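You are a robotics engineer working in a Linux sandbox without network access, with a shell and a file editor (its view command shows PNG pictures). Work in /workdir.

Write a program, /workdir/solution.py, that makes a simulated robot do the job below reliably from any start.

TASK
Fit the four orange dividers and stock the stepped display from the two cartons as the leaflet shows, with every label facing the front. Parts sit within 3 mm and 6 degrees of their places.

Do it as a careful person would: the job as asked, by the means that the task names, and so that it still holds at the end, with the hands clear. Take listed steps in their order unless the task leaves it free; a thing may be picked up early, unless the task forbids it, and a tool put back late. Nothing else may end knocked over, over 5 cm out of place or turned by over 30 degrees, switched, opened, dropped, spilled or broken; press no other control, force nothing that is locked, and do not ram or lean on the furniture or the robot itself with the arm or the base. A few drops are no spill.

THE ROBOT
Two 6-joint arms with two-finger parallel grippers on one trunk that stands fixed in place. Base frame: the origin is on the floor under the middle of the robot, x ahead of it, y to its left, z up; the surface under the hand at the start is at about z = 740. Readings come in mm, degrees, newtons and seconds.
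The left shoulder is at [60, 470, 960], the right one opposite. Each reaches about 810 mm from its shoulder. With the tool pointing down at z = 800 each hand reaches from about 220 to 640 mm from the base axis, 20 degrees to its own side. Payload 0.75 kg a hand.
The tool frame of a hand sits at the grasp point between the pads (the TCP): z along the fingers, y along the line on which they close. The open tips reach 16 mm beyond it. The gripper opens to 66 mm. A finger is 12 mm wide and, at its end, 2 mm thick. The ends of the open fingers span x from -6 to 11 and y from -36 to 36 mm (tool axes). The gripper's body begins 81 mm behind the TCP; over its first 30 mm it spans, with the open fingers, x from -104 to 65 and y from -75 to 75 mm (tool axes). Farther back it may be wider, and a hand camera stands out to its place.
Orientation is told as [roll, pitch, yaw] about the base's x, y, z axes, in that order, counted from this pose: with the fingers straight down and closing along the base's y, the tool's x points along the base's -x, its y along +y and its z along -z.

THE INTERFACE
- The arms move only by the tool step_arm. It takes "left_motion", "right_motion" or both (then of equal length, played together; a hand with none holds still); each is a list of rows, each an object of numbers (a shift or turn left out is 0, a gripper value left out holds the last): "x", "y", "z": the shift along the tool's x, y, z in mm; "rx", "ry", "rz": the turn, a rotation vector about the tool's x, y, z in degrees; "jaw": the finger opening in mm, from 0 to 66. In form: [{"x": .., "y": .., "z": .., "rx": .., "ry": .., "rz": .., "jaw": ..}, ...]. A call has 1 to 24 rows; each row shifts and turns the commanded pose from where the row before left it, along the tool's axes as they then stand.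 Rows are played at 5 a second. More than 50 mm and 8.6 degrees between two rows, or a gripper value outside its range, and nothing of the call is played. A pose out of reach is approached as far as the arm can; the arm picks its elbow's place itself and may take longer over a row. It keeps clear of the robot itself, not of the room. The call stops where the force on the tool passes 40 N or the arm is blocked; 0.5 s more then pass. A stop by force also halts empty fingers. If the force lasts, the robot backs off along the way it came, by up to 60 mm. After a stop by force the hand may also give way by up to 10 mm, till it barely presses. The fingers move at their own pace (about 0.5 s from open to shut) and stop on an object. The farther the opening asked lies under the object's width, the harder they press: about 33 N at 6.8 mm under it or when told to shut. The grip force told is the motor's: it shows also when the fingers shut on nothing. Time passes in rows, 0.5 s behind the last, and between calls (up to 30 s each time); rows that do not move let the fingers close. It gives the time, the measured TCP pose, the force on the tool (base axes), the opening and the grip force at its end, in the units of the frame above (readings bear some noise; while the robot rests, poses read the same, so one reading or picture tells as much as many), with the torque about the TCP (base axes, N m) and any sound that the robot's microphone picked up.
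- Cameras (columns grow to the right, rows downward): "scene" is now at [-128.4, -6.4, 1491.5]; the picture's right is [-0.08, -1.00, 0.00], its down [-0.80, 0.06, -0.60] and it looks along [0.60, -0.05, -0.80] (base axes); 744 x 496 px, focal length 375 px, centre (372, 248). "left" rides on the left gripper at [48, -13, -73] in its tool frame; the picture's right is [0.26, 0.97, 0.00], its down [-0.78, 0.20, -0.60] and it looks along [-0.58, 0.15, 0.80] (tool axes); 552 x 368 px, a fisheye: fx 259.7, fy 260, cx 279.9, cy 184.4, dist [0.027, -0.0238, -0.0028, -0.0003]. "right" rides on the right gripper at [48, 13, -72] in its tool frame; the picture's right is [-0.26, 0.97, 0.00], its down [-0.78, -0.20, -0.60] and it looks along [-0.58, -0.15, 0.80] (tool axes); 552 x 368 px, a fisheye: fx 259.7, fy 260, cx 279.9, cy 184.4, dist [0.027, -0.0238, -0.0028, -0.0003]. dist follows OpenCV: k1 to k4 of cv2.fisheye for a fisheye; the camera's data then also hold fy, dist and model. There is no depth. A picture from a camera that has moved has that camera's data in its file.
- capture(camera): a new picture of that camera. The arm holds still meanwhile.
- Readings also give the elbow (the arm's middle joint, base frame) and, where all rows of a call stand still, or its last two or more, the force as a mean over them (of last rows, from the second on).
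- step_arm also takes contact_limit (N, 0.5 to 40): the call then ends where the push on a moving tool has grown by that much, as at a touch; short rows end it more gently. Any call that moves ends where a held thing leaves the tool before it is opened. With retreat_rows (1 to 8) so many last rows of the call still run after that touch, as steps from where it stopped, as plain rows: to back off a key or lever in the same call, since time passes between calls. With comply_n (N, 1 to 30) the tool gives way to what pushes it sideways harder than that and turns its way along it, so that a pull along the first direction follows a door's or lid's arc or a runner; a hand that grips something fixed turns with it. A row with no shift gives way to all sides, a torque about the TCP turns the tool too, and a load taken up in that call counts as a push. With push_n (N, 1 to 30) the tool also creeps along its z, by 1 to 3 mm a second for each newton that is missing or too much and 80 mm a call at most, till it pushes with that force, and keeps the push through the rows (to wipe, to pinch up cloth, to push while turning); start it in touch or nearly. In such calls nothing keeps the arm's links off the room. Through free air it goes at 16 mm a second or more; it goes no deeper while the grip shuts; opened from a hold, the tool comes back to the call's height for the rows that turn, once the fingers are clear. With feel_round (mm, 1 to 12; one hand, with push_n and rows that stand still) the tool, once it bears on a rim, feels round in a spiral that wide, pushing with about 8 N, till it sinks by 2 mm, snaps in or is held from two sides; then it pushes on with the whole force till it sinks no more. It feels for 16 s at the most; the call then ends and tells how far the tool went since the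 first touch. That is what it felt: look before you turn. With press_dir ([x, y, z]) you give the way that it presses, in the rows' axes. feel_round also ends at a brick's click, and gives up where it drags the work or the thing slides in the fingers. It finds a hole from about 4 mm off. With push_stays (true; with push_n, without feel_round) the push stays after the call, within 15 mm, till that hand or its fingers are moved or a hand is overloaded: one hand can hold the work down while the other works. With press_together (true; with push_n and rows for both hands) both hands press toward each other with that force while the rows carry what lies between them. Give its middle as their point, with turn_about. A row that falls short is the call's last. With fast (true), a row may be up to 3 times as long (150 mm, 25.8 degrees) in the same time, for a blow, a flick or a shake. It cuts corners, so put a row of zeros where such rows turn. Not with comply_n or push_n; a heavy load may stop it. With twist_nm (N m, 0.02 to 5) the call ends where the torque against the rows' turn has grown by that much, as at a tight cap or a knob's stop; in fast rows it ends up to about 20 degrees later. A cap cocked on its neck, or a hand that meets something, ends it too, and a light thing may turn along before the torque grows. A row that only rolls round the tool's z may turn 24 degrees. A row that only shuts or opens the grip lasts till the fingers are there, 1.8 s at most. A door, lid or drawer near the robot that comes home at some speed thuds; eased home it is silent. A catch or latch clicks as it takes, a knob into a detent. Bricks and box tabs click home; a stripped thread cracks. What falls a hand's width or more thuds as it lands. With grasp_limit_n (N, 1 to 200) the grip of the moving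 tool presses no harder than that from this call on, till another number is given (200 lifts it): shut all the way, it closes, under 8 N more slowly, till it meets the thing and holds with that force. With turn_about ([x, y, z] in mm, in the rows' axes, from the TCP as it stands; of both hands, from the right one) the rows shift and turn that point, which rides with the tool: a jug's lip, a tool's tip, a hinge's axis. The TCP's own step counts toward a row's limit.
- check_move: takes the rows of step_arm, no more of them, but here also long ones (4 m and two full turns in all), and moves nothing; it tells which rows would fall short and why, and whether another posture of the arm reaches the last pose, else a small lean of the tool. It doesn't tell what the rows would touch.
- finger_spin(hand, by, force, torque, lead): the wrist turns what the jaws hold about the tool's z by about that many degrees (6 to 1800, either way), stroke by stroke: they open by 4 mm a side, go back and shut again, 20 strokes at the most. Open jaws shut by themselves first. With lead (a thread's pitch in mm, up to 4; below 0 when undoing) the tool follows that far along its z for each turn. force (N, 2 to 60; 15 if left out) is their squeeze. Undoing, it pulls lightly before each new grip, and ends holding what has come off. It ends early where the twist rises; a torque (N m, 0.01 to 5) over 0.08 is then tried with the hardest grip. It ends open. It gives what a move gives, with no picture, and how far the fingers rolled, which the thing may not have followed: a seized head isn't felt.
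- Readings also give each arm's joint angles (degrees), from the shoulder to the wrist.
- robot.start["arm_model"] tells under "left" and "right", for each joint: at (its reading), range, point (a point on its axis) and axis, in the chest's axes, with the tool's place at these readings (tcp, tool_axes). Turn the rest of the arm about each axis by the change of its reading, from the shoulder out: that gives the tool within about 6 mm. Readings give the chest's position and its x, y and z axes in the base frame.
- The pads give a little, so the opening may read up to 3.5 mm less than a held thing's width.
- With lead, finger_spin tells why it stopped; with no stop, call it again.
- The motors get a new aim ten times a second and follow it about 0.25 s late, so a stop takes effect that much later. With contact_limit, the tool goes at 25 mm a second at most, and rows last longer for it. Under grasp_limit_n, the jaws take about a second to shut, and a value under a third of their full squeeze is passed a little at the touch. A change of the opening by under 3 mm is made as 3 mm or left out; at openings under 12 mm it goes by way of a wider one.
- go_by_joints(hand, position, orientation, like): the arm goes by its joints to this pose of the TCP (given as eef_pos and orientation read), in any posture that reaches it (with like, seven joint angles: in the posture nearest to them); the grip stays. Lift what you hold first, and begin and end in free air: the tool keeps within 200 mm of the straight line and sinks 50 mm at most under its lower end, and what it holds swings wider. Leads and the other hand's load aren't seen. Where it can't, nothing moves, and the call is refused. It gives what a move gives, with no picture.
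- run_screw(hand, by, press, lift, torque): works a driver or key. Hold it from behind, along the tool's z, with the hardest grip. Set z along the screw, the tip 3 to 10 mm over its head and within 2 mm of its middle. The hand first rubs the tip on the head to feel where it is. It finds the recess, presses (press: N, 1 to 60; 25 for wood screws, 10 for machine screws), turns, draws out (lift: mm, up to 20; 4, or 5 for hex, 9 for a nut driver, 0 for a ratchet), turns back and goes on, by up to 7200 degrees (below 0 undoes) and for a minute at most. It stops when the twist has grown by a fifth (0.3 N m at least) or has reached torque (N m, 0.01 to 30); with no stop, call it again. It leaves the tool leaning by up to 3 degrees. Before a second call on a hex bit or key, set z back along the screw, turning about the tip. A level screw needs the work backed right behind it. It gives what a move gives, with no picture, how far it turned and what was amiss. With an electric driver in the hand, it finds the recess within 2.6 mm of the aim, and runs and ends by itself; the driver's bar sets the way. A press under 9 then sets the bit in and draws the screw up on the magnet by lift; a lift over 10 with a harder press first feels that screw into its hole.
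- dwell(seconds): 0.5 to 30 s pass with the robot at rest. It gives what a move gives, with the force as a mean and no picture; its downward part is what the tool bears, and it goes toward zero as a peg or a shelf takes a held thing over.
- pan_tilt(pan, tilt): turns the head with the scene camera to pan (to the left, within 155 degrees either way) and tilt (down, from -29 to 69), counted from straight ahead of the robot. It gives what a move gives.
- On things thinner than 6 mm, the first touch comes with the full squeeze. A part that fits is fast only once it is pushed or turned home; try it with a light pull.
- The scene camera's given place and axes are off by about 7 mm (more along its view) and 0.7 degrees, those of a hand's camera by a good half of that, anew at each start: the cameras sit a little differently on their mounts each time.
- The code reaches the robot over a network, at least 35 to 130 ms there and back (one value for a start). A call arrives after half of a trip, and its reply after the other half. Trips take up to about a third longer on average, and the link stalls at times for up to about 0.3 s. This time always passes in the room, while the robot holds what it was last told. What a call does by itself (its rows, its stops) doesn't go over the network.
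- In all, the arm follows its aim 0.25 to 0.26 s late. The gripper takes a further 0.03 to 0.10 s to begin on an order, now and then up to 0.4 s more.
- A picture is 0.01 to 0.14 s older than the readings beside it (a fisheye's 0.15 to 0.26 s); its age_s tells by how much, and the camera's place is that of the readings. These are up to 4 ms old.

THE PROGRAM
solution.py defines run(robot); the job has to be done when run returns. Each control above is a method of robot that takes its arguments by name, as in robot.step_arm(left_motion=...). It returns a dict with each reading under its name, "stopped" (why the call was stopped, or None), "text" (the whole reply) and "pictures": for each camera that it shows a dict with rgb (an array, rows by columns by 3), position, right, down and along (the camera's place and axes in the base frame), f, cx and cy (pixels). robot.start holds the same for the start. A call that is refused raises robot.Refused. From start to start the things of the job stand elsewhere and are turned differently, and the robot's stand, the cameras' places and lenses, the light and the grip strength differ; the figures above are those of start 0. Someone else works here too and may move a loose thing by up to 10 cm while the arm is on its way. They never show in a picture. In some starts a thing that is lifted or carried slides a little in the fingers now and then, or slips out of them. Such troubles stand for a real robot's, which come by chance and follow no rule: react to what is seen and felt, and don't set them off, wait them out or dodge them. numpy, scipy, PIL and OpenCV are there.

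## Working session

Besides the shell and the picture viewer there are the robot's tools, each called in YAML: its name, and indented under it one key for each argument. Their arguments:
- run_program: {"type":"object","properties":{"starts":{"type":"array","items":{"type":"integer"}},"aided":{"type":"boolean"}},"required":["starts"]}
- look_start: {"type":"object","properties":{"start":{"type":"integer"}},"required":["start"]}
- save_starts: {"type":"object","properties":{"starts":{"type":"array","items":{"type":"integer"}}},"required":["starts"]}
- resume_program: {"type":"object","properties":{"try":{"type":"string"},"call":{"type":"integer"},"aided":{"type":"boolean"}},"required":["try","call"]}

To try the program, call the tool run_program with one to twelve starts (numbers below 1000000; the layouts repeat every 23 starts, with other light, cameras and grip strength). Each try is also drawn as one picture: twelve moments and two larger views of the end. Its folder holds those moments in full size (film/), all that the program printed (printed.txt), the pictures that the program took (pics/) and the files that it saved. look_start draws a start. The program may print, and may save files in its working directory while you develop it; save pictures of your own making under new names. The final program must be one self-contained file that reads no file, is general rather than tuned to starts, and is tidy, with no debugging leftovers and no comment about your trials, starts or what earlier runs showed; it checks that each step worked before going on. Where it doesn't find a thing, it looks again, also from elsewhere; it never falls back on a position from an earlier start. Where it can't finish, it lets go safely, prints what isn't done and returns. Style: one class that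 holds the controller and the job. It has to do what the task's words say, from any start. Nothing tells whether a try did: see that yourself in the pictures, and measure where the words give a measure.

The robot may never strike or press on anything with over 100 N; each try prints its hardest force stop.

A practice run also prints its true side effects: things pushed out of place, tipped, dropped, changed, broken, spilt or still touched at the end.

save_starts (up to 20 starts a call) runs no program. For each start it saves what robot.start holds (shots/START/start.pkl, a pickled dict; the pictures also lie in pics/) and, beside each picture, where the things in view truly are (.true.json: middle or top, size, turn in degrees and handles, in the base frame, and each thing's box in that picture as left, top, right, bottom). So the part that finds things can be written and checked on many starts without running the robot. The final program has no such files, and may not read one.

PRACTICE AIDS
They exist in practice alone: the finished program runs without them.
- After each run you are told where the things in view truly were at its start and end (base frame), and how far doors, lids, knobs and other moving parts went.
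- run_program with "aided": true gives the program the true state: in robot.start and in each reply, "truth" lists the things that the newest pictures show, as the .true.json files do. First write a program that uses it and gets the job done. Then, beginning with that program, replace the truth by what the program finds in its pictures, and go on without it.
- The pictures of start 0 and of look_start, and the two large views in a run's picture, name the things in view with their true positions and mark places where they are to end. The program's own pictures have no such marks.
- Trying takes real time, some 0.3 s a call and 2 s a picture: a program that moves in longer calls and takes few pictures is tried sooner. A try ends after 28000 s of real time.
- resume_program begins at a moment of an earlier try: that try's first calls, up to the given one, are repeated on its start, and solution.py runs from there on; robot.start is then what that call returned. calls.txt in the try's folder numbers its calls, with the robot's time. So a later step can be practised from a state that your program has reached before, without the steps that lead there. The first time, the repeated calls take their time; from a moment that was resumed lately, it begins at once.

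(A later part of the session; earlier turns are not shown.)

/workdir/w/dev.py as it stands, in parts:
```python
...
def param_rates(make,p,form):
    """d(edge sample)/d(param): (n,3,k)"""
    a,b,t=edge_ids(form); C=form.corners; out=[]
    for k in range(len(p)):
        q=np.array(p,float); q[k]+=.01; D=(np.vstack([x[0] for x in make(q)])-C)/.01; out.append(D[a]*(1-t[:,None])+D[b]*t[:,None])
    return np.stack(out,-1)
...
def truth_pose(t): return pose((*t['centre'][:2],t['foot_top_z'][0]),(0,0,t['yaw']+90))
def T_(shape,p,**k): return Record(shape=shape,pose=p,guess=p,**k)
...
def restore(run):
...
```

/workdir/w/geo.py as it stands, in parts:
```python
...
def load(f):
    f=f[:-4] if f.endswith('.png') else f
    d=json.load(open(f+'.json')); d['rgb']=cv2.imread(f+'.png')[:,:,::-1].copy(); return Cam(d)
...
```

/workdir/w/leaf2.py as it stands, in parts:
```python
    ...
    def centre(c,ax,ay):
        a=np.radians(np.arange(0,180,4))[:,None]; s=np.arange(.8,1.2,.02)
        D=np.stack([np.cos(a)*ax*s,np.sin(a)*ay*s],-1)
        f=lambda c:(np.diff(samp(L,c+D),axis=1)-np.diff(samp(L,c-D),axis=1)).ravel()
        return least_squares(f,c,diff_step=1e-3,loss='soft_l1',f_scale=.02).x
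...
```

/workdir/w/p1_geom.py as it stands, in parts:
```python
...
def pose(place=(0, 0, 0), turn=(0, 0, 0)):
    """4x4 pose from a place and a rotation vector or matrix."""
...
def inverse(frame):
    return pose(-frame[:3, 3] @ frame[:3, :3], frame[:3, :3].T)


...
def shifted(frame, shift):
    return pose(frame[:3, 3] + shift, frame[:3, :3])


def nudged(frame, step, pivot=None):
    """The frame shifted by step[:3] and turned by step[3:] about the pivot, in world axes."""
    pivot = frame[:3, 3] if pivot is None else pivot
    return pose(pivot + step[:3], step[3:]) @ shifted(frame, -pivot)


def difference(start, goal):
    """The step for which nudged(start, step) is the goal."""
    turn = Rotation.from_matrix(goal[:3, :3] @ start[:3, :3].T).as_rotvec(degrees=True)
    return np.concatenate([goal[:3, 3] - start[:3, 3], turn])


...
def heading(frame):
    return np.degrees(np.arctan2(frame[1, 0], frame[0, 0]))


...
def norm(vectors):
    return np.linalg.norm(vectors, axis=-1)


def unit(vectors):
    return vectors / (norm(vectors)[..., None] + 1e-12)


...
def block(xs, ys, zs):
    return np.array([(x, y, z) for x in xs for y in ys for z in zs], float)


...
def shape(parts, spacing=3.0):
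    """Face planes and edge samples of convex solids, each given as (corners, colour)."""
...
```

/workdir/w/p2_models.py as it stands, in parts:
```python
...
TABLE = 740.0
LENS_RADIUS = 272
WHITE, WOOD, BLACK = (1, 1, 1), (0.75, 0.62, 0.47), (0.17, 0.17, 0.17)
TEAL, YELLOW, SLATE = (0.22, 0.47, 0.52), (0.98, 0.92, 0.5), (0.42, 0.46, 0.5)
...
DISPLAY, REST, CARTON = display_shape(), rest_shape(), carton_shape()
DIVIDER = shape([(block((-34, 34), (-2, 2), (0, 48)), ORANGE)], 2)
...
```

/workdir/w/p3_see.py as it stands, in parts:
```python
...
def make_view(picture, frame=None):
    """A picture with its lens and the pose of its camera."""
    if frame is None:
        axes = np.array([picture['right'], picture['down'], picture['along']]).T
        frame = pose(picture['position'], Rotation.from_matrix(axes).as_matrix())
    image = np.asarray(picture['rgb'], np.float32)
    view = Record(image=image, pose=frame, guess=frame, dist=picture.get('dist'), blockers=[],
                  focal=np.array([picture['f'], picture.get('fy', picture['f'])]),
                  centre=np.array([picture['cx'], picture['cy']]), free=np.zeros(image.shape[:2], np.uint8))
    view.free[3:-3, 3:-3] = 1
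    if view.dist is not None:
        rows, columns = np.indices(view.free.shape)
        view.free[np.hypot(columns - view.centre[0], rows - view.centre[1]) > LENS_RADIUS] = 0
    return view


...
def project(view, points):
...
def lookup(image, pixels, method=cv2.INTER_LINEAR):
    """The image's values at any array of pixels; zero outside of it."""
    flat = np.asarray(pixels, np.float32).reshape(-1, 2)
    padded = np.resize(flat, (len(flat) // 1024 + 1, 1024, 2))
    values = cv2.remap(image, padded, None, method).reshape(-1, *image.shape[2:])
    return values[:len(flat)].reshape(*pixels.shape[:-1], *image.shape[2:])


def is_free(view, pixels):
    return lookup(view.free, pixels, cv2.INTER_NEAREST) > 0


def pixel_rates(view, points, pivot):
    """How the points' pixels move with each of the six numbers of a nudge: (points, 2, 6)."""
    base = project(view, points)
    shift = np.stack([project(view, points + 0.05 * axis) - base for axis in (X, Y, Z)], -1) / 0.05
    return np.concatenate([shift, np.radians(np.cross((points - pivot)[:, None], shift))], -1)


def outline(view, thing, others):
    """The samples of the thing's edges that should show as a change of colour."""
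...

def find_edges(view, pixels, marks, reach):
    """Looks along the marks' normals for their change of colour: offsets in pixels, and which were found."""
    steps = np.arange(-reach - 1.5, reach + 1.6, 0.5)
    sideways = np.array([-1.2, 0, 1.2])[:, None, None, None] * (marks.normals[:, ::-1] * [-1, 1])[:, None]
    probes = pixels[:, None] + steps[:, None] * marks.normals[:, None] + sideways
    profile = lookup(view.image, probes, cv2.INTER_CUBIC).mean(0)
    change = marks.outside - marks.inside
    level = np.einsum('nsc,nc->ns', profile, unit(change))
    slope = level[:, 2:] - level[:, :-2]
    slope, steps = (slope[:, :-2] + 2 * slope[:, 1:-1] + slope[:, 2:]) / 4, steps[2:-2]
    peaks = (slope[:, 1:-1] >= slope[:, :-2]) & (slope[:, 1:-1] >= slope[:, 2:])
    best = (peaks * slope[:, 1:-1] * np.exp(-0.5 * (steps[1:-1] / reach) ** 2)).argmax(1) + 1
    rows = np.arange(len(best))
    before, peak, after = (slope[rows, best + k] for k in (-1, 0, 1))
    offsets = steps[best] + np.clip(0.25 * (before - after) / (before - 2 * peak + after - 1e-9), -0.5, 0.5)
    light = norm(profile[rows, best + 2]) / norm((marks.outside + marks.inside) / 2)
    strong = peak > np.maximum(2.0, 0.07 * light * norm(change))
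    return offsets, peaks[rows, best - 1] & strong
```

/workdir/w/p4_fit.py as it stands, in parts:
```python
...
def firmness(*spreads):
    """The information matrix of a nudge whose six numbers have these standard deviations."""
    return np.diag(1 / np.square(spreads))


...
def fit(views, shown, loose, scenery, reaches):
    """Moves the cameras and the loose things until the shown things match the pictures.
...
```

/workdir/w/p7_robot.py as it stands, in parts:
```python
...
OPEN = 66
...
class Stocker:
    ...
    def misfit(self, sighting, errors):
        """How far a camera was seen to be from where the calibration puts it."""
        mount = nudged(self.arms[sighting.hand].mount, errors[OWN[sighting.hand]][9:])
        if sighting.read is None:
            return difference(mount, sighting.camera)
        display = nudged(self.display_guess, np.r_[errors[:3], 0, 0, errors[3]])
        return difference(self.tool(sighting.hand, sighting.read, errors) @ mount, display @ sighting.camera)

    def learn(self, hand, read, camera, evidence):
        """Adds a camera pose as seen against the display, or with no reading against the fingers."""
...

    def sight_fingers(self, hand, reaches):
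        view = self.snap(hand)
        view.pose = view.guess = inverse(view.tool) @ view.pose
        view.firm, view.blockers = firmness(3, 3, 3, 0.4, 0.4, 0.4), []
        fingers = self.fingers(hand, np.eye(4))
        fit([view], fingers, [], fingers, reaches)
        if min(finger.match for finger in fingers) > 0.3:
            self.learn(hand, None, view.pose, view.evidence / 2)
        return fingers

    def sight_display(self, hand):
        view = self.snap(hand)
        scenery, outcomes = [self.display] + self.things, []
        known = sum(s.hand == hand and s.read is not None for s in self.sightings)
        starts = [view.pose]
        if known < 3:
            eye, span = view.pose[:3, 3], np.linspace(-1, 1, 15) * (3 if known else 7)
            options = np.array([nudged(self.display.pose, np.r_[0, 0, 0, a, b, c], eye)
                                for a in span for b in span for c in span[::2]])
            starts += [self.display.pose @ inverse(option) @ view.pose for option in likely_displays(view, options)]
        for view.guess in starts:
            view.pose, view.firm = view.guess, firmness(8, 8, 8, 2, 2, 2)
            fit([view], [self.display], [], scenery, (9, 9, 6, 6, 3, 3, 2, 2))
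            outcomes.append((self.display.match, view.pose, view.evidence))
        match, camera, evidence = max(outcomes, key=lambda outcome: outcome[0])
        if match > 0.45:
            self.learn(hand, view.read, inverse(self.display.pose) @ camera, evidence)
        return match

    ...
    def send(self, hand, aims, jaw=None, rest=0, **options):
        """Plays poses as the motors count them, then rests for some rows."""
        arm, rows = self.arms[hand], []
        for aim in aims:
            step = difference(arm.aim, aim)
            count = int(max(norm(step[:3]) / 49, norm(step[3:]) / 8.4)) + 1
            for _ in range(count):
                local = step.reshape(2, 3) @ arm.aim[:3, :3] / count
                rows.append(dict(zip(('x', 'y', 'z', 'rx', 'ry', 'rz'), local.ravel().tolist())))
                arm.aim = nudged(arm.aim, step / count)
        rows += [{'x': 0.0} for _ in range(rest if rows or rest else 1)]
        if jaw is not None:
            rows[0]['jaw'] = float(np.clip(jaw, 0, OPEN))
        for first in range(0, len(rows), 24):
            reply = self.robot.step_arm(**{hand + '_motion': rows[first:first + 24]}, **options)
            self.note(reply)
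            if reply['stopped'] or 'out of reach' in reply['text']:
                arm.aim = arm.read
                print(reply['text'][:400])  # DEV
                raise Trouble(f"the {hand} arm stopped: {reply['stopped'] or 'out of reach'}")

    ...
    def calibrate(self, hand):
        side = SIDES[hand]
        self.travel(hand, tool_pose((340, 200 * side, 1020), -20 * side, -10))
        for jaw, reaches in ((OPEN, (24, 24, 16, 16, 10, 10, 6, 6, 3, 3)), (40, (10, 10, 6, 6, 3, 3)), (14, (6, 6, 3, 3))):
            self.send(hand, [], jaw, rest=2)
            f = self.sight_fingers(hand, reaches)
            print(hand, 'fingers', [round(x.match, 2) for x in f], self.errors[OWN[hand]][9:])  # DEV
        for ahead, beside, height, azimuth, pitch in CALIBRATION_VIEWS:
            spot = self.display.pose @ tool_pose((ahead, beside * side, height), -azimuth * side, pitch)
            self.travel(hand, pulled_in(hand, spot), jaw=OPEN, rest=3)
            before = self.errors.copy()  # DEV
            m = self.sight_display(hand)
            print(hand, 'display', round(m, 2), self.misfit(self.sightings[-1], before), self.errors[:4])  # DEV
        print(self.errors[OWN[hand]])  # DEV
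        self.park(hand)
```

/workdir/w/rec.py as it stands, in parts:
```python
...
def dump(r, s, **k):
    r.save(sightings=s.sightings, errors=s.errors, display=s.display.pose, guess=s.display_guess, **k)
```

View /workdir/w/a.png

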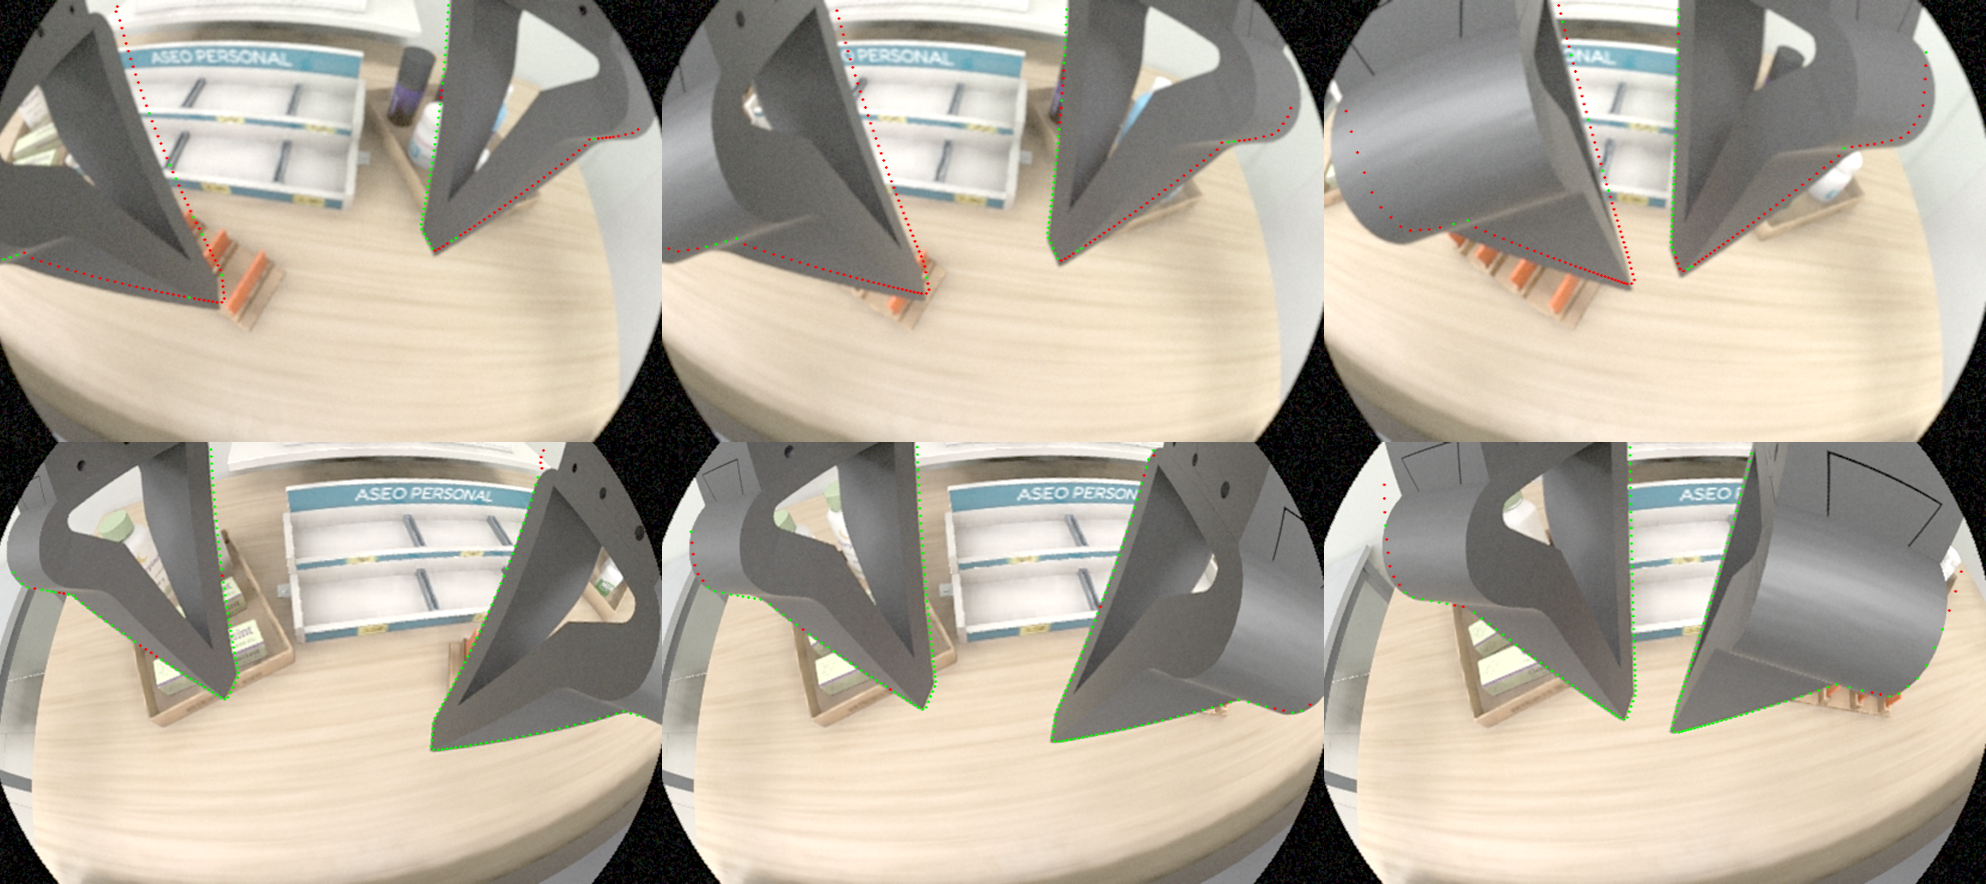

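```bash
cd /workdir/w; cat disp3.py; cat >> p3_see.py <<'E'


def spread(*spans):
    """Every combination of the given values, one in each row."""
    return np.stack(np.meshgrid(*spans, indexing='ij'), -1).reshape(-1, len(spans))


def edge_scores(view, thing, others, options, blur):
    """How well the thing's outline meets the picture's edges at each of many poses near its own."""
    marks = outline(view, thing, others)
    if not len(marks.index):
        return np.zeros(len(options))
    few = slice(None, None, len(marks.index) // 250 + 1)
    pixels = project(view, thing.shape.edge[marks.index[few]] @ options[:, :3, :3].transpose(0, 2, 1) + options[:, None, :3, 3])
    image = np.log(cv2.GaussianBlur(view.image, (0, 0), blur) + 12)
    step = lookup(image, pixels + blur * marks.normals[few]) - lookup(image, pixels - blur * marks.normals[few])
    change = np.log((marks.outside + 0.06) / (marks.inside + 0.06))[few]
    agreement = np.tanh(4 * np.einsum('mnc,nc->mn', step, change) / norm(change) ** 2) * is_free(view, pixels)
    return agreement @ marks.length[few] / marks.length[few].sum()
E
cat > t.py <<'E'
from dev import *
for run in ('009_start5','009_start14','007'):
  s,L,snap=restore(run); s.errors=s.errors*0
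  for n in L['caps']:
    if L['log'][n][1]['camera']=='scene' or L['log'][n-1][0]!='step_arm' or 'jaw' not in list(L['log'][n-1][1].values())[0][0] or len(list(L['log'][n-1][1].values())[0])>2: continue
    view=snap(n); hand=view.hand
    view.pose = view.guess = inverse(view.tool) @ view.pose
    view.firm, view.blockers = firmness(3, 3, 3, 0.4, 0.4, 0.4), []
    fingers = s.fingers(hand, np.eye(4)); t0=time.time()
    sh=spread(*[np.arange(-9,9.1,1.5)]*3)
    sc=sum(edge_scores(view,f,[o for o in fingers if o is not f],np.array([shifted(f.pose,-d) for d in sh]),4) for f in fingers)
    view.pose=shifted(view.pose,sh[sc.argmax()]); t1=time.time()
    fit([view], fingers, [], fingers, (8,8,4,4,2,2))
    print(run,hand,s.arms[hand].jaw,sh[sc.argmax()],sc.max().round(2),[round(float(f.match),2) for f in fingers],difference(view.guess,view.pose),round(t1-t0,2))
E
python3 t.py
```

```text
from dev import *
TEAL,YELLOW,SLATE,DARK,ORANGE,CARD=(.22,.47,.52),(.98,.92,.5),(.42,.46,.5),(.2,.2,.2),(.85,.3,.15),(.62,.46,.3)
P0=dict(W=212,Wo=222.3,x1=10,x2=87.4,x3=97.7,x4=174.8,x5=185.3,h1=23.9,s1=0.1,f1=10.9,h2=57.6,s2=45.4,f2=44.8,h3=117.2,s3=77.7,sw1=38.6,sw2=72.4,
   ya=31.7,yb=-126.3,so=6.3,si=3.4,sh1=23.8,sh2=57.5,sa1=10.1,sb1=86.9,sa2=97.8,sb2=174.3,se=3.2,t1=123.2,t2=-46.7,t3=-170.3,tw=19.6,ti=1.9,ui=1.4,
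   rx=410-531,ry=-110+67,ra=29,gap=50,dh=56,dl=34,dt=2,sc=1)
keys=list(P0)
def make(p):
    g=Record(**dict(zip(keys,p))); B=[]; W=(-g.W,g.W)
    def b(*a): B.append((block(*a[:3])*g.sc,a[3]))
    b((0,g.x1),W,(0,g.h1),WHITE); b((g.x1,g.x2),W,(0,g.f1),WHITE); b((g.x2,g.x3),W,(0,g.h2),WHITE); b((g.x3,g.x4),W,(0,g.f2),WHITE); b((g.x4,g.x5),W,(0,g.h3),WHITE)
    for y in((g.W,g.Wo),(-g.Wo,-g.W)): b((0,g.x2),y,(0,g.sw1),WHITE); b((g.x2,g.x5),y,(0,g.sw2),WHITE)
    b((-.05,0),W,(g.s1,g.h1),TEAL); b((g.x2-.05,g.x2),W,(g.s2,g.h2),TEAL); b((g.x4-.05,g.x4),W,(g.s3,g.h3),TEAL)
    for t in(g.t1,g.t2,g.t3): b((-.1,-.05),(t-g.tw,t+g.tw),(g.s1+g.ti,g.h1-g.ti),YELLOW); b((g.x2-.1,g.x2-.05),(t-g.tw,t+g.tw),(g.s2+g.ui,g.h2-g.ui),YELLOW)
    for y in(g.ya,g.yb):
        for a,c,f,h in((g.sa1,g.sb1,g.f1,g.sh1),(g.sa2,g.sb2,g.f2,g.sh2)):
            b((a,c),(y-g.so,y+g.so),(f,h),SLATE); b((a+g.se,c-g.se),(y-g.si,y+g.si),(h,h+.03),DARK)
    T=pose([g.rx,g.ry,0],[0,0,g.ra])
    B.append((carry(T,block((-40,40),(-95,95),(0,4))),CARD))
    for k in(-1.5,-.5,.5,1.5):
        y=k*g.gap; B.append((carry(T,block((-38,38),(y-6,y+6),(4,23))),CARD)); B.append((carry(T,block((-g.dl,g.dl),(y-g.dt,y+g.dt),(23,g.dh))),ORANGE))
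    return B
import dba
cams,_=pickle.load(open('ba2.pkl','rb')); V=[]
for c in cams:
    v=make_view(loadpic('../runs/005_start20/pics/'+c.name),pose(c.p,c.R)); v.free&=c.mask; v.name=c.name; V.append(v)
V[16].pose=pose(cams[16].p0+[3,2,2],Rot.from_rotvec([-.6,.5,0],degrees=True).as_matrix()@cams[16].R0) if (Rot:=Rotation) else 0
p=np.array([P0[k] for k in keys],float)
def step(rng,free,rdiv=None):
    global p
    form=shape(make(p),4); rates=param_rates(make,p,form)*np.array([k in free for k in keys]); th=Record(shape=form,pose=np.eye(4))
    K=len(p); N=K+6*len(V); A=np.eye(N)*.01; b=np.zeros(N); res=[]
    for i,v in enumerate(V):
        m=outline(v,th,[]); P=form.edge[m.index]; px=project(v,P); off,ok=find_edges(v,px,m,rng); col=form.colours[form.owner[m.index]]
        isd=norm(col-ORANGE)<.01; ok&=norm(col-CARD)>.01; s=np.full(len(P),max(.3,rng/5))
        if rdiv: o2,k2=find_edges(v,px,m,rdiv); off=np.where(isd,o2,off); ok=np.where(isd,k2,ok); s[isd]=rdiv/3
        ok&=~(isd&(P[:,2]<26))
        G=np.einsum('nk,nkj->nj',m.normals,pixel_rates(v,P,v.pose[:3,3])); J=np.c_[np.einsum('nk,nkj->nj',G[:,:3],rates[m.index]),-G]
        w=ok*m.length/20/(1+(off/s)**2)**2/s**2; o=K+6*i; ix=np.r_[:K,o:o+6]; A[np.ix_(ix,ix)]+=J.T@(J*w[:,None]); b[ix]+=J.T@(w*off); res.append(off[ok])
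    A[:K,:K]+=np.eye(K)*.1; x=np.linalg.solve(A,b); p=p+x[:K]
    for i,v in enumerate(V): v.pose=nudged(v.pose,x[K+6*i:K+6*i+6])
    return np.median(abs(np.concatenate(res))).round(3)
for r in(8,8,5,5,3,3): print(step(r,['rx','ry','ra'],8),end=' ')
free=[k for k in keys if k not in('W','sc')]
for r in(3,3,2,2,2,2): print(step(r,free),end=' ')
print({k:round(float(x),2) for k,x in zip(keys,p)})
pickle.dump({v.name:v.pose for v in V},open('poses005.pkl','wb'))
009_start5 left 66.0 [-3.   1.5  1.5] 1.74 [0.6, 0.74] [-3.57  0.95  2.99  0.09 -0.01 -0.52] 0.07
009_start5 left 40.0 [-3.   1.5  3. ] 1.77 [0.66, 0.71] [-3.6   1.07  2.97  0.14  0.08 -0.46] 0.07
009_start5 left 14.0 [-3.   1.5  1.5] 1.72 [0.57, 0.64] [-3.1   1.33  2.09  0.24  0.05 -0.21] 0.08
009_start5 right 66.0 [-6.  -3.   7.5] 1.65 [0.67, 0.59] [-5.69 -2.2   7.42 -0.11 -0.21  0.13] 0.07
009_start5 right 40.0 [-6.  -3.   7.5] 1.57 [0.64, 0.45] [-5.64 -2.24  7.27 -0.14 -0.21  0.12] 0.07
009_start5 right 14.0 [-4.5 -3.   6. ] 1.57 [0.48, 0.31] [-5.15 -2.41  6.39 -0.23 -0.26 -0.  ] 0.07
009_start14 left 66.0 [-1.5 -3.   0. ] 1.83 [0.76, 0.67] [-2.14 -2.92  1.47 -0.16 -0.5   0.31] 0.07
009_start14 left 40.0 [-1.5 -3.   0. ] 1.75 [0.69, 0.63] [-2.23 -2.87  1.46 -0.11 -0.4   0.3 ] 0.07
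009_start14 left 14.0 [-1.5 -3.   0. ] 1.74 [0.54, 0.5] [-2.03 -2.99  0.99 -0.12 -0.39  0.23] 0.07
009_start14 right 66.0 [-6.   0.  -1.5] 1.71 [0.61, 0.62] [-6.85 -0.77  0.86 -0.21 -0.47  0.07] 0.06
009_start14 right 40.0 [-7.5 -1.5  1.5] 1.77 [0.66, 0.62] [-6.86 -0.93  0.82 -0.3  -0.45  0.03] 0.07
009_start14 right 14.0 [-6.  -1.5 -1.5] 1.71 [0.44, 0.34] [-6.51 -0.82 -0.18 -0.22 -0.4   0.03] 0.08
007 left 65.9 [ 0.  -1.5 -1.5] 1.8 [0.71, 0.69] [-0.14 -1.66 -1.29 -0.   -0.03 -0.22] 0.06
007 left 40.0 [ 0.  -1.5 -1.5] 1.77 [0.6, 0.68] [-0.17 -1.68 -1.44 -0.    0.07 -0.22] 0.06
007 left 14.0 [ 1.5 -1.5 -3. ] 1.71 [0.47, 0.5] [ 0.39 -1.56 -2.31  0.07 -0.03 -0.12] 0.07
007 right 65.9 [ 0.  -1.5 -1.5] 1.64 [0.68, 0.56] [-0.17  0.14 -2.29 -0.04  0.02  0.15] 0.06
007 right 40.0 [ 0.  0. -3.] 1.81 [0.59, 0.65] [-0.21  0.14 -2.39 -0.04  0.1   0.14] 0.06
007 right 14.0 [ 0.   0.  -1.5] 1.69 [0.48, 0.58] [-0.25 -0.17 -2.15 -0.13  0.11  0.01] 0.07
```

```bash
cd /workdir/w; python3 - <<'E'
s=open('p7_robot.py').read()
a=s.index("    def sight_fingers"); b=s.index("    def sight_display")
s=s[:a]+'''    def sight_fingers(self, hand):
        view = self.snap(hand)
        view.pose = view.guess = inverse(view.tool) @ view.pose
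        view.firm, view.blockers = firmness(5, 5, 5, 0.4, 0.4, 0.4), []
        fingers = self.fingers(hand, np.eye(4))
        shifts = spread(*[np.arange(-12, 12.1, 1.5)] * 3)
        scores = sum(edge_scores(view, one, [other], np.array([shifted(one.pose, -shift) for shift in shifts]), 4)
                     for one, other in (fingers, fingers[::-1]))
        view.pose = shifted(view.pose, shifts[scores.argmax()])
        fit([view], fingers, [], fingers, (8, 8, 8, 5, 5, 5, 3, 3, 3, 2, 2))
        if min(finger.match for finger in fingers) > 0.3:
            self.learn(hand, None, view.pose, view.evidence / 2)
        return fingers

'''+s[b:]
s=s.replace('''        for jaw, reaches in ((OPEN, (24, 24, 16, 16, 10, 10, 6, 6, 3, 3)), (40, (10, 10, 6, 6, 3, 3)), (14, (6, 6, 3, 3))):
            self.send(hand, [], jaw, rest=2)
            f = self.sight_fingers(hand, reaches)''','''        for jaw in (OPEN, 40, 14):
            self.send(hand, [], jaw, rest=2)
            f = self.sight_fingers(hand)''')
open('p7_robot.py','w').write(s)
E
cat > recal.py <<'E'
from dev import *
out={}
for run in ('007','009_start5','009_start14'):
    s,L,snap=restore(run); s.errors=s.errors*0; s.sightings=[]; s.display.pose=s.display_guess; V=[]
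    s.things=[T_({'shelf divider':DIVIDER,'divider rest':REST}[t['name']],truth_pose(t)) for t in L['log'][0][2]['truth'] if 'divider' in t['name']]
    caps=[n for n in L['caps'] if L['log'][n][1]['camera']!='scene'][:22]
    for k,n in enumerate(caps):
        v=snap(n); h=v.hand; c=len(s.sightings)
        if k%11<3: f=s.sight_fingers(h); m=[round(float(x.match),2) for x in f]
        else: m=round(float(s.sight_display(h)),2)
        if len(s.sightings)>c: v=snap(n); v.sighting=s.sightings[-1]; V.append(v)
        print(m,end=' ')
    print(); print(s.errors[:4],s.display.pose[:3,3],heading(s.display.pose)); print(s.errors[4:19]); print(s.errors[19:])
    r=np.array([s.misfit(x,s.errors) for x in s.sightings if x.read is not None]); print('rms',np.sqrt((r**2).mean(0)))
    for v in V: v.image=v.image.astype(np.uint8)
    out[run]=(V,s.things,s.display.pose)
pickle.dump(out,open('recal.pkl','wb'))
E
time python3 recal.py
```

```text
[0.71, 0.71] [0.61, 0.69] [0.54, 0.47] 0.61 0.67 0.82 0.61 0.69 0.64 0.22 0.26 [0.69, 0.57] [0.6, 0.64] [0.51, 0.58] 0.62 0.71 0.78 0.66 0.73 0.59 0.22 0.61 
[-3.85 -7.63 -0.06  0.6 ] [510.56   1.35 739.94] 0.19383150654145645
[ 1.32 -0.44  0.54 -2.92  1.38 -1.27  0.    0.    0.25  0.17 -1.36 -1.75  0.04  0.02 -0.16]
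[-0.85  0.11  0.04  2.02  1.39 -0.66 -0.02 -0.04  0.68  0.07 -0.18 -2.57 -0.2   0.08  0.01]
rms [1.01 0.74 1.   0.13 0.23 0.07]
[0.64, 0.73] [0.67, 0.73] [0.65, 0.66] 0.69 0.66 0.76 0.58 0.64 0.62 0.61 0.57 [0.7, 0.66] [0.65, 0.53] [0.42, 0.53] 0.45 0.56 0.55 0.56 0.66 0.59 0.57 0.55 
[ 4.89 11.21 -1.97  1.31] [516.14   4.83 738.03] 0.5872203307976599
[ 0.84  0.22  0.42 -0.25  0.62  3.18 -0.02 -0.07  0.15 -3.29  1.54  2.86  0.19  0.16 -0.38]
[ 1.15  0.8  -0.75 -1.73 -1.79 -1.37 -0.05  0.12  0.45 -5.25 -2.26  7.25 -0.28 -0.22  0.04]
rms [1.21 0.81 1.7  0.1  0.34 0.06]
[0.76, 0.7] [0.72, 0.62] [0.61, 0.53] 0.75 0.66 0.77 0.63 0.68 0.62 0.62 0.6 [0.62, 0.62] [0.67, 0.63] [0.47, 0.53] 0.4 0.36 0.52 0.59 0.67 0.63 0.54 0.6 
[-3.15 -1.23 -0.15 -0.44] [515.97  -7.04 739.85] -0.6503431124863925
[-0.08  0.28 -0.54 -1.79 -1.48 -1.11 -0.03  0.02  0.26 -1.8  -2.08  1.12  0.07 -0.35  0.52]
[-1.24  0.58 -0.51  0.24  1.86  2.71 -0.07  0.14  0.71 -6.59 -1.26  0.42 -0.51 -0.36 -0.1 ]
rms [1.   1.18 1.   0.14 0.24 0.13]
real	0m20.698s
user	0m36.385s
sys	0m1.283s
```

```bash
cd /workdir/w; export OMP_NUM_THREADS=1 OPENBLAS_NUM_THREADS=1; cat > disp4.py <<'E'
from dev import *
P0=dict(W=214.3,Wo=224.9,x1=10.1,x2=88.6,x3=98.7,x4=176.9,x5=187.4,h1=24.3,s1=0.1,f1=10.9,h2=58,s2=45.6,f2=44.8,h3=118.3,s3=78.1,sw1=38.9,sw2=72.9,
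   ya=32.1,yb=-127.8,so=6.4,si=3.4,sh1=24,sh2=58,sa1=10.4,sb1=88.4,sa2=98.8,sb2=176.8,se=3.4,t1=124.6,t2=-47.4,t3=-172.4,tw=19.8,ti=1.9,ui=.9)
keys=list(P0)
def make(p):
    g=Record(**dict(zip(keys,p))); B=[]; W=(-g.W,g.W)
    def b(*a): B.append((block(*a[:3]),a[3]))
    b((0,g.x1),W,(0,g.h1),WHITE); b((g.x1,g.x2),W,(0,g.f1),WHITE); b((g.x2,g.x3),W,(0,g.h2),WHITE); b((g.x3,g.x4),W,(0,g.f2),WHITE); b((g.x4,g.x5),W,(0,g.h3),WHITE)
    for y in((g.W,g.Wo),(-g.Wo,-g.W)): b((0,g.x2),y,(0,g.sw1),WHITE); b((g.x2,g.x5),y,(0,g.sw2),WHITE)
    b((-.05,0),W,(g.s1,g.h1),TEAL); b((g.x2-.05,g.x2),W,(g.s2,g.h2),TEAL); b((g.x4-.05,g.x4),W,(g.s3,g.h3),TEAL)
    for t in(g.t1,g.t2,g.t3): b((-.1,-.05),(t-g.tw,t+g.tw),(g.s1+g.ti,g.h1-g.ti),YELLOW); b((g.x2-.1,g.x2-.05),(t-g.tw,t+g.tw),(g.s2+g.ui,g.h2-g.ui),YELLOW)
    for y in(g.ya,g.yb):
        for a,c,f,h in((g.sa1,g.sb1,g.f1,g.sh1),(g.sa2,g.sb2,g.f2,g.sh2)):
            b((a,c),(y-g.so,y+g.so),(f,h),SLATE); b((a+g.se,c-g.se),(y-g.si,y+g.si),(h,h+.03),BLACK)
    return B
R=pickle.load(open('recal.pkl','rb')); V=[]; cams={}
for run,(vs,things,D) in R.items():
    for v in vs:
        if v.sighting.read is None: continue
        v.image=v.image.astype(np.float32); old=v.pose; v.pose=v.sighting.camera; M=v.pose@inverse(old)
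        v.blockers=[T_(b.shape,M@b.pose) for b in v.blockers]+[T_(t.shape,inverse(D)@t.pose) for t in things]
        v.cam=cams.setdefault((run,v.hand),len(cams)); v.run=run; V.append(v)
p=np.array([P0[k] for k in keys],float); C=np.zeros((len(cams),6))
for v in V: v.lens=(v.focal.copy(),v.centre.copy(),list(v.dist))
def lens(v,c): v.focal=v.lens[0]*(1+c[0]/100); v.centre=v.lens[1]+c[1:3]; v.dist=[v.lens[2][0]+c[3]/100]+v.lens[2][1:]
def step(rng,free,cfree):
    global p,C,RES
    form=shape(make(p),4); rates=param_rates(make,p,form)*np.array([k in free for k in keys]); th=Record(shape=form,pose=np.eye(4))
    K=len(p); K2=K+C.size; N=K2+6*len(V); A=np.eye(N)*.001; b=np.zeros(N); res=[]; RES=[]
    for i,v in enumerate(V):
        c=C[v.cam]; lens(v,c)
        m=outline(v,th,v.blockers); P=form.edge[m.index]; px=project(v,P); off,ok=find_edges(v,px,m,rng); s=max(.3,rng/5)
        sign=np.sign((m.outside-m.inside).sum(1)); off=off-sign*c[4]; L=[]
        for k in range(4):
            lens(v,c+.01*np.eye(6)[k]); L.append(((project(v,P)-px)*m.normals).sum(1)/.01)
        lens(v,c); L=np.c_[np.array(L).T,sign,0*sign]*cfree
        G=np.einsum('nk,nkj->nj',m.normals,pixel_rates(v,P,v.pose[:3,3])); J=np.c_[np.einsum('nk,nkj->nj',G[:,:3],rates[m.index]),L,-G]
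        w=ok*m.length/20/(1+(off/s)**2)**2/s**2; o=K2+6*i; ix=np.r_[:K,K+6*v.cam:K+6*v.cam+6,o:o+6]; A[np.ix_(ix,ix)]+=J.T@(J*w[:,None]); b[ix]+=J.T@(w*off); res.append(off[ok]); RES.append((px,off,ok,m))
    A[:K2,:K2]+=np.eye(K2)*.05; x=np.linalg.solve(A,b); p=p+x[:K]; C=C+x[K:K2].reshape(-1,6)
    for i,v in enumerate(V): v.pose=nudged(v.pose,x[K2+6*i:K2+6*i+6]); v.evidence=A[K2+6*i:K2+6*i+6,K2+6*i:K2+6*i+6]
    return np.median(abs(np.concatenate(res))).round(3)
if __name__=='__main__':
    free=[k for k in keys if k not in('W',)]
    for r in(3,3,2): print(step(r,[],np.zeros(6)),end=' ')
    for r in(3,2,2,2): print(step(r,free,np.array([0,0,0,0,1,0])),end=' ')
    print({k:round(float(x-P0[k]),2) for k,x in zip(keys,p)}); print(C)
    pickle.dump([(v.run,v.hand,v.sighting.read,v.pose,v.evidence) for v in V],open('ba4a.pkl','wb'))
    for r in(3,2,2,2,2): print(step(r,free,np.array([1,1,1,1,1,0])),end=' ')
    print({k:round(float(x-P0[k]),2) for k,x in zip(keys,p)}); print(C)
    pickle.dump([(v.run,v.hand,v.sighting.read,v.pose,v.evidence) for v in V],open('ba4b.pkl','wb'))
E
time python3 disp4.py
```

```text
0.183 0.183 0.175 0.18 0.129 0.122 0.121 {'W': 0.0, 'Wo': -0.8, 'x1': -0.64, 'x2': -0.38, 'x3': -0.8, 'x4': -0.49, 'x5': -0.84, 'h1': 0.08, 's1': -1.06, 'f1': -0.09, 'h2': 0.35, 's2': -0.52, 'f2': 0.08, 'h3': 0.3, 's3': -0.19, 'sw1': -0.25, 'sw2': -0.08, 'ya': -0.07, 'yb': 0.52, 'so': 0.2, 'si': 0.53, 'sh1': -0.06, 'sh2': 0.13, 'sa1': -0.81, 'sb1': -0.72, 'sa2': -1.32, 'sb2': -0.9, 'se': -0.2, 't1': -0.21, 't2': 0.28, 't3': 0.74, 'tw': -0.31, 'ti': 0.67, 'ui': 0.2}
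[[ 0.    0.    0.    0.   -0.18  0.  ]
 [ 0.    0.    0.    0.   -0.22  0.  ]
 [ 0.    0.    0.    0.   -0.22  0.  ]
 [ 0.    0.    0.    0.   -0.47  0.  ]
 [ 0.    0.    0.    0.   -0.19  0.  ]
 [ 0.    0.    0.    0.   -0.45  0.  ]]
0.124 0.121 0.12 0.12 0.119 {'W': 0.0, 'Wo': -0.88, 'x1': -0.69, 'x2': -0.43, 'x3': -0.9, 'x4': -0.5, 'x5': -0.92, 'h1': 0.15, 's1': -1.04, 'f1': -0.1, 'h2': 0.38, 's2': -0.53, 'f2': 0.05, 'h3': 0.29, 's3': -0.24, 'sw1': -0.25, 'sw2': -0.1, 'ya': -0.03, 'yb': 0.58, 'so': 0.22, 'si': 0.57, 'sh1': -0.06, 'sh2': 0.11, 'sa1': -0.84, 'sb1': -0.73, 'sa2': -1.4, 'sb2': -0.9, 'se': -0.17, 't1': -0.27, 't2': 0.36, 't3': 0.9, 'tw': -0.33, 'ti': 0.74, 'ui': 0.21}
[[-0.22 -0.78 -0.3  -0.12 -0.2   0.  ]
 [ 0.05  0.66 -0.29 -0.12 -0.24  0.  ]
 [ 0.08 -0.11 -0.02 -0.13 -0.24  0.  ]
 [ 0.03  0.5   0.02 -0.01 -0.49  0.  ]
 [ 0.04  0.11 -0.15 -0.12 -0.21  0.  ]
 [-0.    1.02 -0.11  0.01 -0.47  0.  ]]
real	0m16.299s
user	0m15.503s
sys	0m0.771s
```

```bash
cd /workdir/w; export OMP_NUM_THREADS=1 OPENBLAS_NUM_THREADS=1; cat > t.py <<'E'
import sys
from dev import *
import disp4 as d
g=float(sys.argv[1])
print([ (np.percentile(v.image,99,axis=(0,1))).round().tolist() for v in d.V[::7]])
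for v in d.V: v.image=(255*(v.image/255)**g).astype(np.float32)
free=[k for k in d.keys if k not in('W',)]
for r in(3,3,2): print(d.step(r,[],np.zeros(6)),end=' ')
for r in(3,2,2,2,2): print(d.step(r,free,np.array([0,0,0,0,1,0])),end=' ')
print({k:round(float(x),2) for k,x in zip(d.keys,d.p)}); print(d.C[:,4])
pickle.dump([(v.run,v.hand,v.sighting.read,v.pose,v.evidence) for v in d.V],open(f'ba4g{g}.pkl','wb'))
E
python3 t.py 1.6 & python3 t.py 2.2 > o.txt; wait; cat o.txt
```

```text
[[226.0, 209.0, 174.0], [223.0, 198.0, 168.0], [225.0, 217.0, 204.0], [222.0, 221.0, 208.0], [233.0, 233.0, 220.0], [233.0, 216.0, 191.0], [255.0, 241.0, 215.0]]
0.23 0.209 0.199 0.201 0.121 0.116 0.115 0.114 {'W': 214.3, 'Wo': 223.96, 'x1': 9.39, 'x2': 88.19, 'x3': 97.76, 'x4': 176.35, 'x5': 186.2, 'h1': 24.45, 's1': -1.0, 'f1': 10.74, 'h2': 58.39, 's2': 45.03, 'f2': 44.78, 'h3': 118.62, 's3': 77.86, 'sw1': 38.6, 'sw2': 72.8, 'ya': 32.04, 'yb': -127.21, 'so': 6.55, 'si': 3.94, 'sh1': 23.94, 'sh2': 58.18, 'sa1': 9.63, 'sb1': 87.68, 'sa2': 97.34, 'sb2': 175.82, 'se': 3.15, 't1': 124.29, 't2': -47.06, 't3': -171.54, 'tw': 19.31, 'ti': 2.62, 'ui': 1.24}
[-0.12 -0.14 -0.14 -0.28 -0.14 -0.28]
[[226.0, 209.0, 174.0], [223.0, 198.0, 168.0], [225.0, 217.0, 204.0], [222.0, 221.0, 208.0], [233.0, 233.0, 220.0], [233.0, 216.0, 191.0], [255.0, 241.0, 215.0]]
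0.319 0.283 0.266 0.269 0.126 0.115 0.112 0.111 {'W': 214.3, 'Wo': 223.85, 'x1': 9.36, 'x2': 88.17, 'x3': 97.67, 'x4': 176.32, 'x5': 186.02, 'h1': 24.58, 's1': -0.94, 'f1': 10.76, 'h2': 58.52, 's2': 45.1, 'f2': 44.8, 'h3': 118.74, 's3': 77.93, 'sw1': 38.68, 'sw2': 72.91, 'ya': 32.02, 'yb': -127.18, 'so': 6.5, 'si': 3.93, 'sh1': 24.05, 'sh2': 58.32, 'sa1': 9.73, 'sb1': 87.68, 'sa2': 97.65, 'sb2': 175.79, 'se': 3.07, 't1': 124.25, 't2': -47.06, 't3': -171.52, 'tw': 19.15, 'ti': 2.65, 'ui': 1.26}
[-0.06 -0.07 -0.07 -0.11 -0.09 -0.13]
```

```bash
cd /workdir/w; export OMP_NUM_THREADS=1 OPENBLAS_NUM_THREADS=1; python3 - <<'E'
s=open('p3_see.py').read()
a=s.index("def find_edges"); b=s.index("def spread")
s=s[:a]+'''def find_edges(view, pixels, marks, reach):
    """Looks along the marks' normals for their change of colour: offsets in pixels, and which were found."""
    steps = np.arange(-reach - 1.5, reach + 1.6, 0.5)
    sideways = np.array([-1.2, 0, 1.2])[:, None, None, None] * (marks.normals[:, ::-1] * [-1, 1])[:, None]
    probes = pixels[:, None] + steps[:, None] * marks.normals[:, None] + sideways
    profile = lookup(view.light, probes, cv2.INTER_CUBIC).mean(0)
    change = marks.outside ** GAMMA - marks.inside ** GAMMA
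    level = np.einsum('nsc,nc->ns', profile, unit(change))
    slope = level[:, 2:] - level[:, :-2]
    slope, steps = (slope[:, :-2] + 2 * slope[:, 1:-1] + slope[:, 2:]) / 4, steps[3:-3]
    light = norm(profile[:, 3:-3]) + 0.01
    peaks = (slope[:, 1:-1] >= slope[:, :-2]) & (slope[:, 1:-1] >= slope[:, 2:])
    best = (peaks * slope[:, 1:-1] / light ** 0.6 * np.exp(-0.5 * (steps / reach) ** 2)).argmax(1)
    rows = np.arange(len(best))
    before, peak, after = (slope[rows, best + k] for k in range(3))
    offsets = steps[best] + np.clip(0.25 * (before - after) / (before - 2 * peak + after - 1e-12), -0.5, 0.5)
    expected = norm(change) / norm(marks.outside ** GAMMA + marks.inside ** GAMMA)
    strong = peak / light[rows, best] > np.maximum(0.025, 0.13 * expected)
    return offsets, peaks[rows, best] & strong


'''+s[b:]
s=s.replace("""    image = np.asarray(picture['rgb'], np.float32)
    view = Record(image=image, pose=frame""","""    image = np.asarray(picture['rgb'], np.float32)
    view = Record(image=image, light=(image / 255) ** GAMMA, pose=frame""")
open('p3_see.py','w').write(s)
s=open('p2_models.py').read()
s=s.replace("LENS_RADIUS = 272","LENS_RADIUS, GAMMA = 272, 2.4")
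open('p2_models.py','w').write(s)
E
sed -i 's/for v in V: v.image=v.image.astype(np.uint8)/for v in V: v.image=v.image.astype(np.uint8); v.light=None/' recal.py
sed -i 's/v.image=v.image.astype(np.float32); old/v.image=v.image.astype(np.float32); v.light=(v.image\/255)**GAMMA; old/' disp4.py
python3 recal.py; python3 disp4.py
```

```text
[0.64, 0.69] [0.55, 0.63] [0.52, 0.61] 0.54 0.55 0.69 0.52 0.51 0.51 0.21 0.29 [0.65, 0.48] [0.55, 0.58] [0.44, 0.52] 0.52 0.57 0.66 0.51 0.5 0.43 0.22 0.51 
[-3.33 -7.45  0.84  0.59] [511.09   1.52 740.84] 0.1910521685692817
[ 1.34 -0.58  0.61 -2.9   1.39 -1.22  0.02 -0.03  0.19  0.25 -1.45 -1.99  0.02 -0.04 -0.18]
[-0.85 -0.15 -0.06  1.97  1.4  -0.71  0.01 -0.02  0.55  0.1  -0.11 -2.84 -0.2   0.05  0.02]
rms [0.93 0.72 0.77 0.13 0.2  0.08]
[0.62, 0.73] [0.62, 0.69] [0.52, 0.54] 0.58 0.53 0.63 0.5 0.45 0.47 0.51 0.5 [0.71, 0.64] [0.67, 0.53] [0.47, 0.57] 0.51 0.54 0.59 0.48 0.44 0.34 0.45 0.43 
[ 4.87 10.67 -0.91  1.28] [516.12   4.29 739.09] 0.5568826791326282
[ 0.78 -0.    0.56 -0.18  0.66  3.17  0.01 -0.13 -0.02 -3.22  1.41  2.39  0.17  0.11 -0.42]
[ 1.12 -0.06 -0.08 -1.68 -1.9  -1.45  0.02  0.06  0.15 -5.28 -2.27  6.72 -0.24 -0.32  0.09]
rms [0.8  1.06 0.98 0.08 0.17 0.08]
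[0.7, 0.68] [0.64, 0.58] [0.54, 0.55] 0.65 0.52 0.7 0.54 0.5 0.5 0.52 0.51 [0.6, 0.56] [0.61, 0.6] [0.54, 0.49] 0.47 0.6 0.62 0.48 0.48 0.45 0.44 0.45 
[-3.15 -0.79  2.09 -0.4 ] [515.97  -6.61 742.09] -0.6127287452214496
[-0.06 -0.21 -0.34 -1.78 -1.46 -1.08 -0.    0.01  0.13 -1.7  -2.19  0.7   0.04 -0.35  0.5 ]
[-1.18 -0.07 -0.16  0.2   1.91  2.46 -0.01  0.03  0.75 -6.55 -0.91 -0.23 -0.37 -0.36  0.02]
rms [0.98 1.34 0.9  0.18 0.2  0.15]
0.265 0.263 0.251 0.256 0.126 0.113 0.11 {'W': 0.0, 'Wo': -0.99, 'x1': -0.76, 'x2': -0.44, 'x3': -1.06, 'x4': -0.6, 'x5': -1.44, 'h1': 0.39, 's1': -0.94, 'f1': -0.01, 'h2': 0.7, 's2': -0.3, 'f2': 0.13, 'h3': 0.64, 's3': 0.03, 'sw1': -0.06, 'sw2': 0.14, 'ya': -0.07, 'yb': 0.59, 'so': 0.08, 'si': 0.5, 'sh1': 0.2, 'sh2': 0.46, 'sa1': -0.26, 'sb1': -0.7, 'sa2': -0.72, 'sb2': -0.96, 'se': -0.76, 't1': -0.34, 't2': 0.29, 't3': 0.78, 'tw': -0.62, 'ti': 0.68, 'ui': 0.03}
[[ 0.    0.    0.    0.   -0.04  0.  ]
 [ 0.    0.    0.    0.   -0.04  0.  ]
 [ 0.    0.    0.    0.   -0.05  0.  ]
 [ 0.    0.    0.    0.   -0.08  0.  ]
 [ 0.    0.    0.    0.   -0.07  0.  ]
 [ 0.    0.    0.    0.   -0.07  0.  ]]
0.112 0.107 0.106 0.105 0.106 {'W': 0.0, 'Wo': -1.03, 'x1': -0.77, 'x2': -0.46, 'x3': -1.07, 'x4': -0.63, 'x5': -1.49, 'h1': 0.48, 's1': -0.86, 'f1': 0.1, 'h2': 0.77, 's2': -0.25, 'f2': 0.2, 'h3': 0.68, 's3': 0.05, 'sw1': -0.03, 'sw2': 0.17, 'ya': -0.07, 'yb': 0.64, 'so': 0.09, 'si': 0.53, 'sh1': 0.31, 'sh2': 0.56, 'sa1': -0.56, 'sb1': -0.75, 'sa2': -1.05, 'sb2': -1.05, 'se': -0.48, 't1': -0.32, 't2': 0.28, 't3': 0.85, 'tw': -0.7, 'ti': 0.69, 'ui': -0.02}
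[[-0.   -0.92 -0.09 -0.16 -0.04  0.  ]
 [ 0.25 -0.05  0.18 -0.14 -0.04  0.  ]
 [ 0.17 -0.14  0.13 -0.12 -0.05  0.  ]
 [ 0.18 -0.48  0.27 -0.14 -0.08  0.  ]
 [ 0.12 -0.11  0.17 -0.12 -0.07  0.  ]
 [ 0.16 -0.07 -0.02 -0.12 -0.06  0.  ]]
```

```bash
cd /workdir/w; cat fing2.py
```

```text
from dev import *
MOUNT={'right':pose([48,13,-71.7],[-25.76,-33.46,100.77]),'left':pose([48,-13,-71.7],[-31.2,-24.02,72.44])}
# distal hull (inner points first), proximal hull
D0=[(3,0,17),(-6,0,17),(3,2,17),(-6,2,17),(13,7,-35),(14,21,-35),(-33,8,-53),(-30,26,-53),(0,8,-53)]
prof=[(12,-33),(18,-39),(21,-46),(21,-53),(16,-60),(14,-80),(-30,-80),(-33,-57)]
p=np.r_[np.ravel(D0),np.ravel(prof),7,25.]
def make(p,sg=1):
    D=p[:27].reshape(9,3); pr=p[27:43].reshape(8,2); B=np.array([(x,y,z) for x,z in pr for y in p[43:45]])
    return [(D*[1,sg,1],BLACK),(B*[1,sg,1],BLACK)]
d='../runs/006_start10/pics/'
jaws=[65.9,56,46,36,26,16,8]
F={'right':[293,295,297,299,301,303,305],'left':[318,320,322,324,327,329,331]}
groups=[]
for h in F: groups.append(Record(h=h,name='s10',T=MOUNT[h].copy(),V=[(make_view(loadpic(d+'%d_%s'%(n,h))),j) for n,j in zip(F[h],jaws)]))
for i in list(range(25))+[46]:
    s=pickle.load(open(f'../shots/{i}/start.pkl','rb'))
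    for h in F: groups.append(Record(h=h,name=i,T=MOUNT[h].copy(),V=[(make_view(s['pictures'][h]),65.9)]))
p0=p.copy()
def step(rng,shape_free):
    global p
    forms={sg:shape(make(p,sg),2) for sg in(1,-1)}; rates={sg:param_rates(lambda q:make(q,sg),p,forms[sg]) for sg in forms}
    K=len(p); N=K+6*len(groups); A=np.zeros((N,N)); b=np.zeros(N); res=[]
    for gi,g in enumerate(groups):
        o=K+6*gi; rr=[]
        for v,j in g.V:
            v.pose=g.T; th={sg:Record(shape=forms[sg],pose=pose([0,sg*j/2,0])) for sg in forms}
            for sg in forms:
                m=outline(v,th[sg],[th[-sg]]); P=carry(th[sg].pose,forms[sg].edge[m.index]); px=project(v,P); off,ok=find_edges(v,px,m,rng)
                G=np.einsum('nk,nkj->nj',m.normals,pixel_rates(v,P,g.T[:3,3]))
                J=np.c_[np.einsum('nk,nkj->nj',G[:,:3],rates[sg][m.index])*shape_free,-G]; s=max(.5,rng/4); w=ok*m.length/20/(1+(off/s)**2)**2/s**2*np.where(forms[sg].owner[m.index]==0,1,.2)
                ix=np.r_[:K,o:o+6]; A[np.ix_(ix,ix)]+=J.T@(J*w[:,None]); b[ix]+=J.T@(w*off); rr.append(off[ok&(forms[sg].owner[m.index]==0)])
        W=1/np.array([3,3,3,.4,.4,.4])**2; A[o:o+6,o:o+6]+=np.diag(W); b[o:o+6]+=W*difference(g.T,MOUNT[g.h]); g.res=np.concatenate(rr); res.append(g.res)
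    A[:K,:K]+=np.eye(K)*(1/5**2+.2); b[:K]+=(p0-p)/5**2*shape_free
    x=np.linalg.solve(A,b); p=p+x[:K]
    for gi,g in enumerate(groups): g.T=nudged(g.T,x[K+6*gi:K+6*gi+6])
    return np.median(abs(np.concatenate(res)))
for rng in(24,24,20,16): print(step(rng,0),end=' ')
for rng in(16,16,12,12,8,8,8,6,6,4,4,4,3,3,3): print(step(rng,1).round(2),end=' ')
print(p[:27].reshape(9,3),p[27:43].reshape(8,2).T,p[43:])
E=np.array([difference(MOUNT[g.h],g.T) for g in groups]); print(E.mean(0),E.std(0)); print(E[:2],E[22:24]); print(np.array([np.median(abs(g.res)) for g in groups]))
pickle.dump(p,open('fing.pkl','wb'))
forms={sg:shape(make(p,sg),2) for sg in(1,-1)}
ims=[]
for g,k in((groups[0],0),(groups[0],5),(groups[1],2),(groups[5],0)):
    v,j=g.V[k]; ims.append(show(v,[Record(shape=forms[sg],pose=pose([0,sg*j/2,0])) for sg in forms],sc=1.4,g=.5,flip=False))
save('a.png',grid(ims,2))
```

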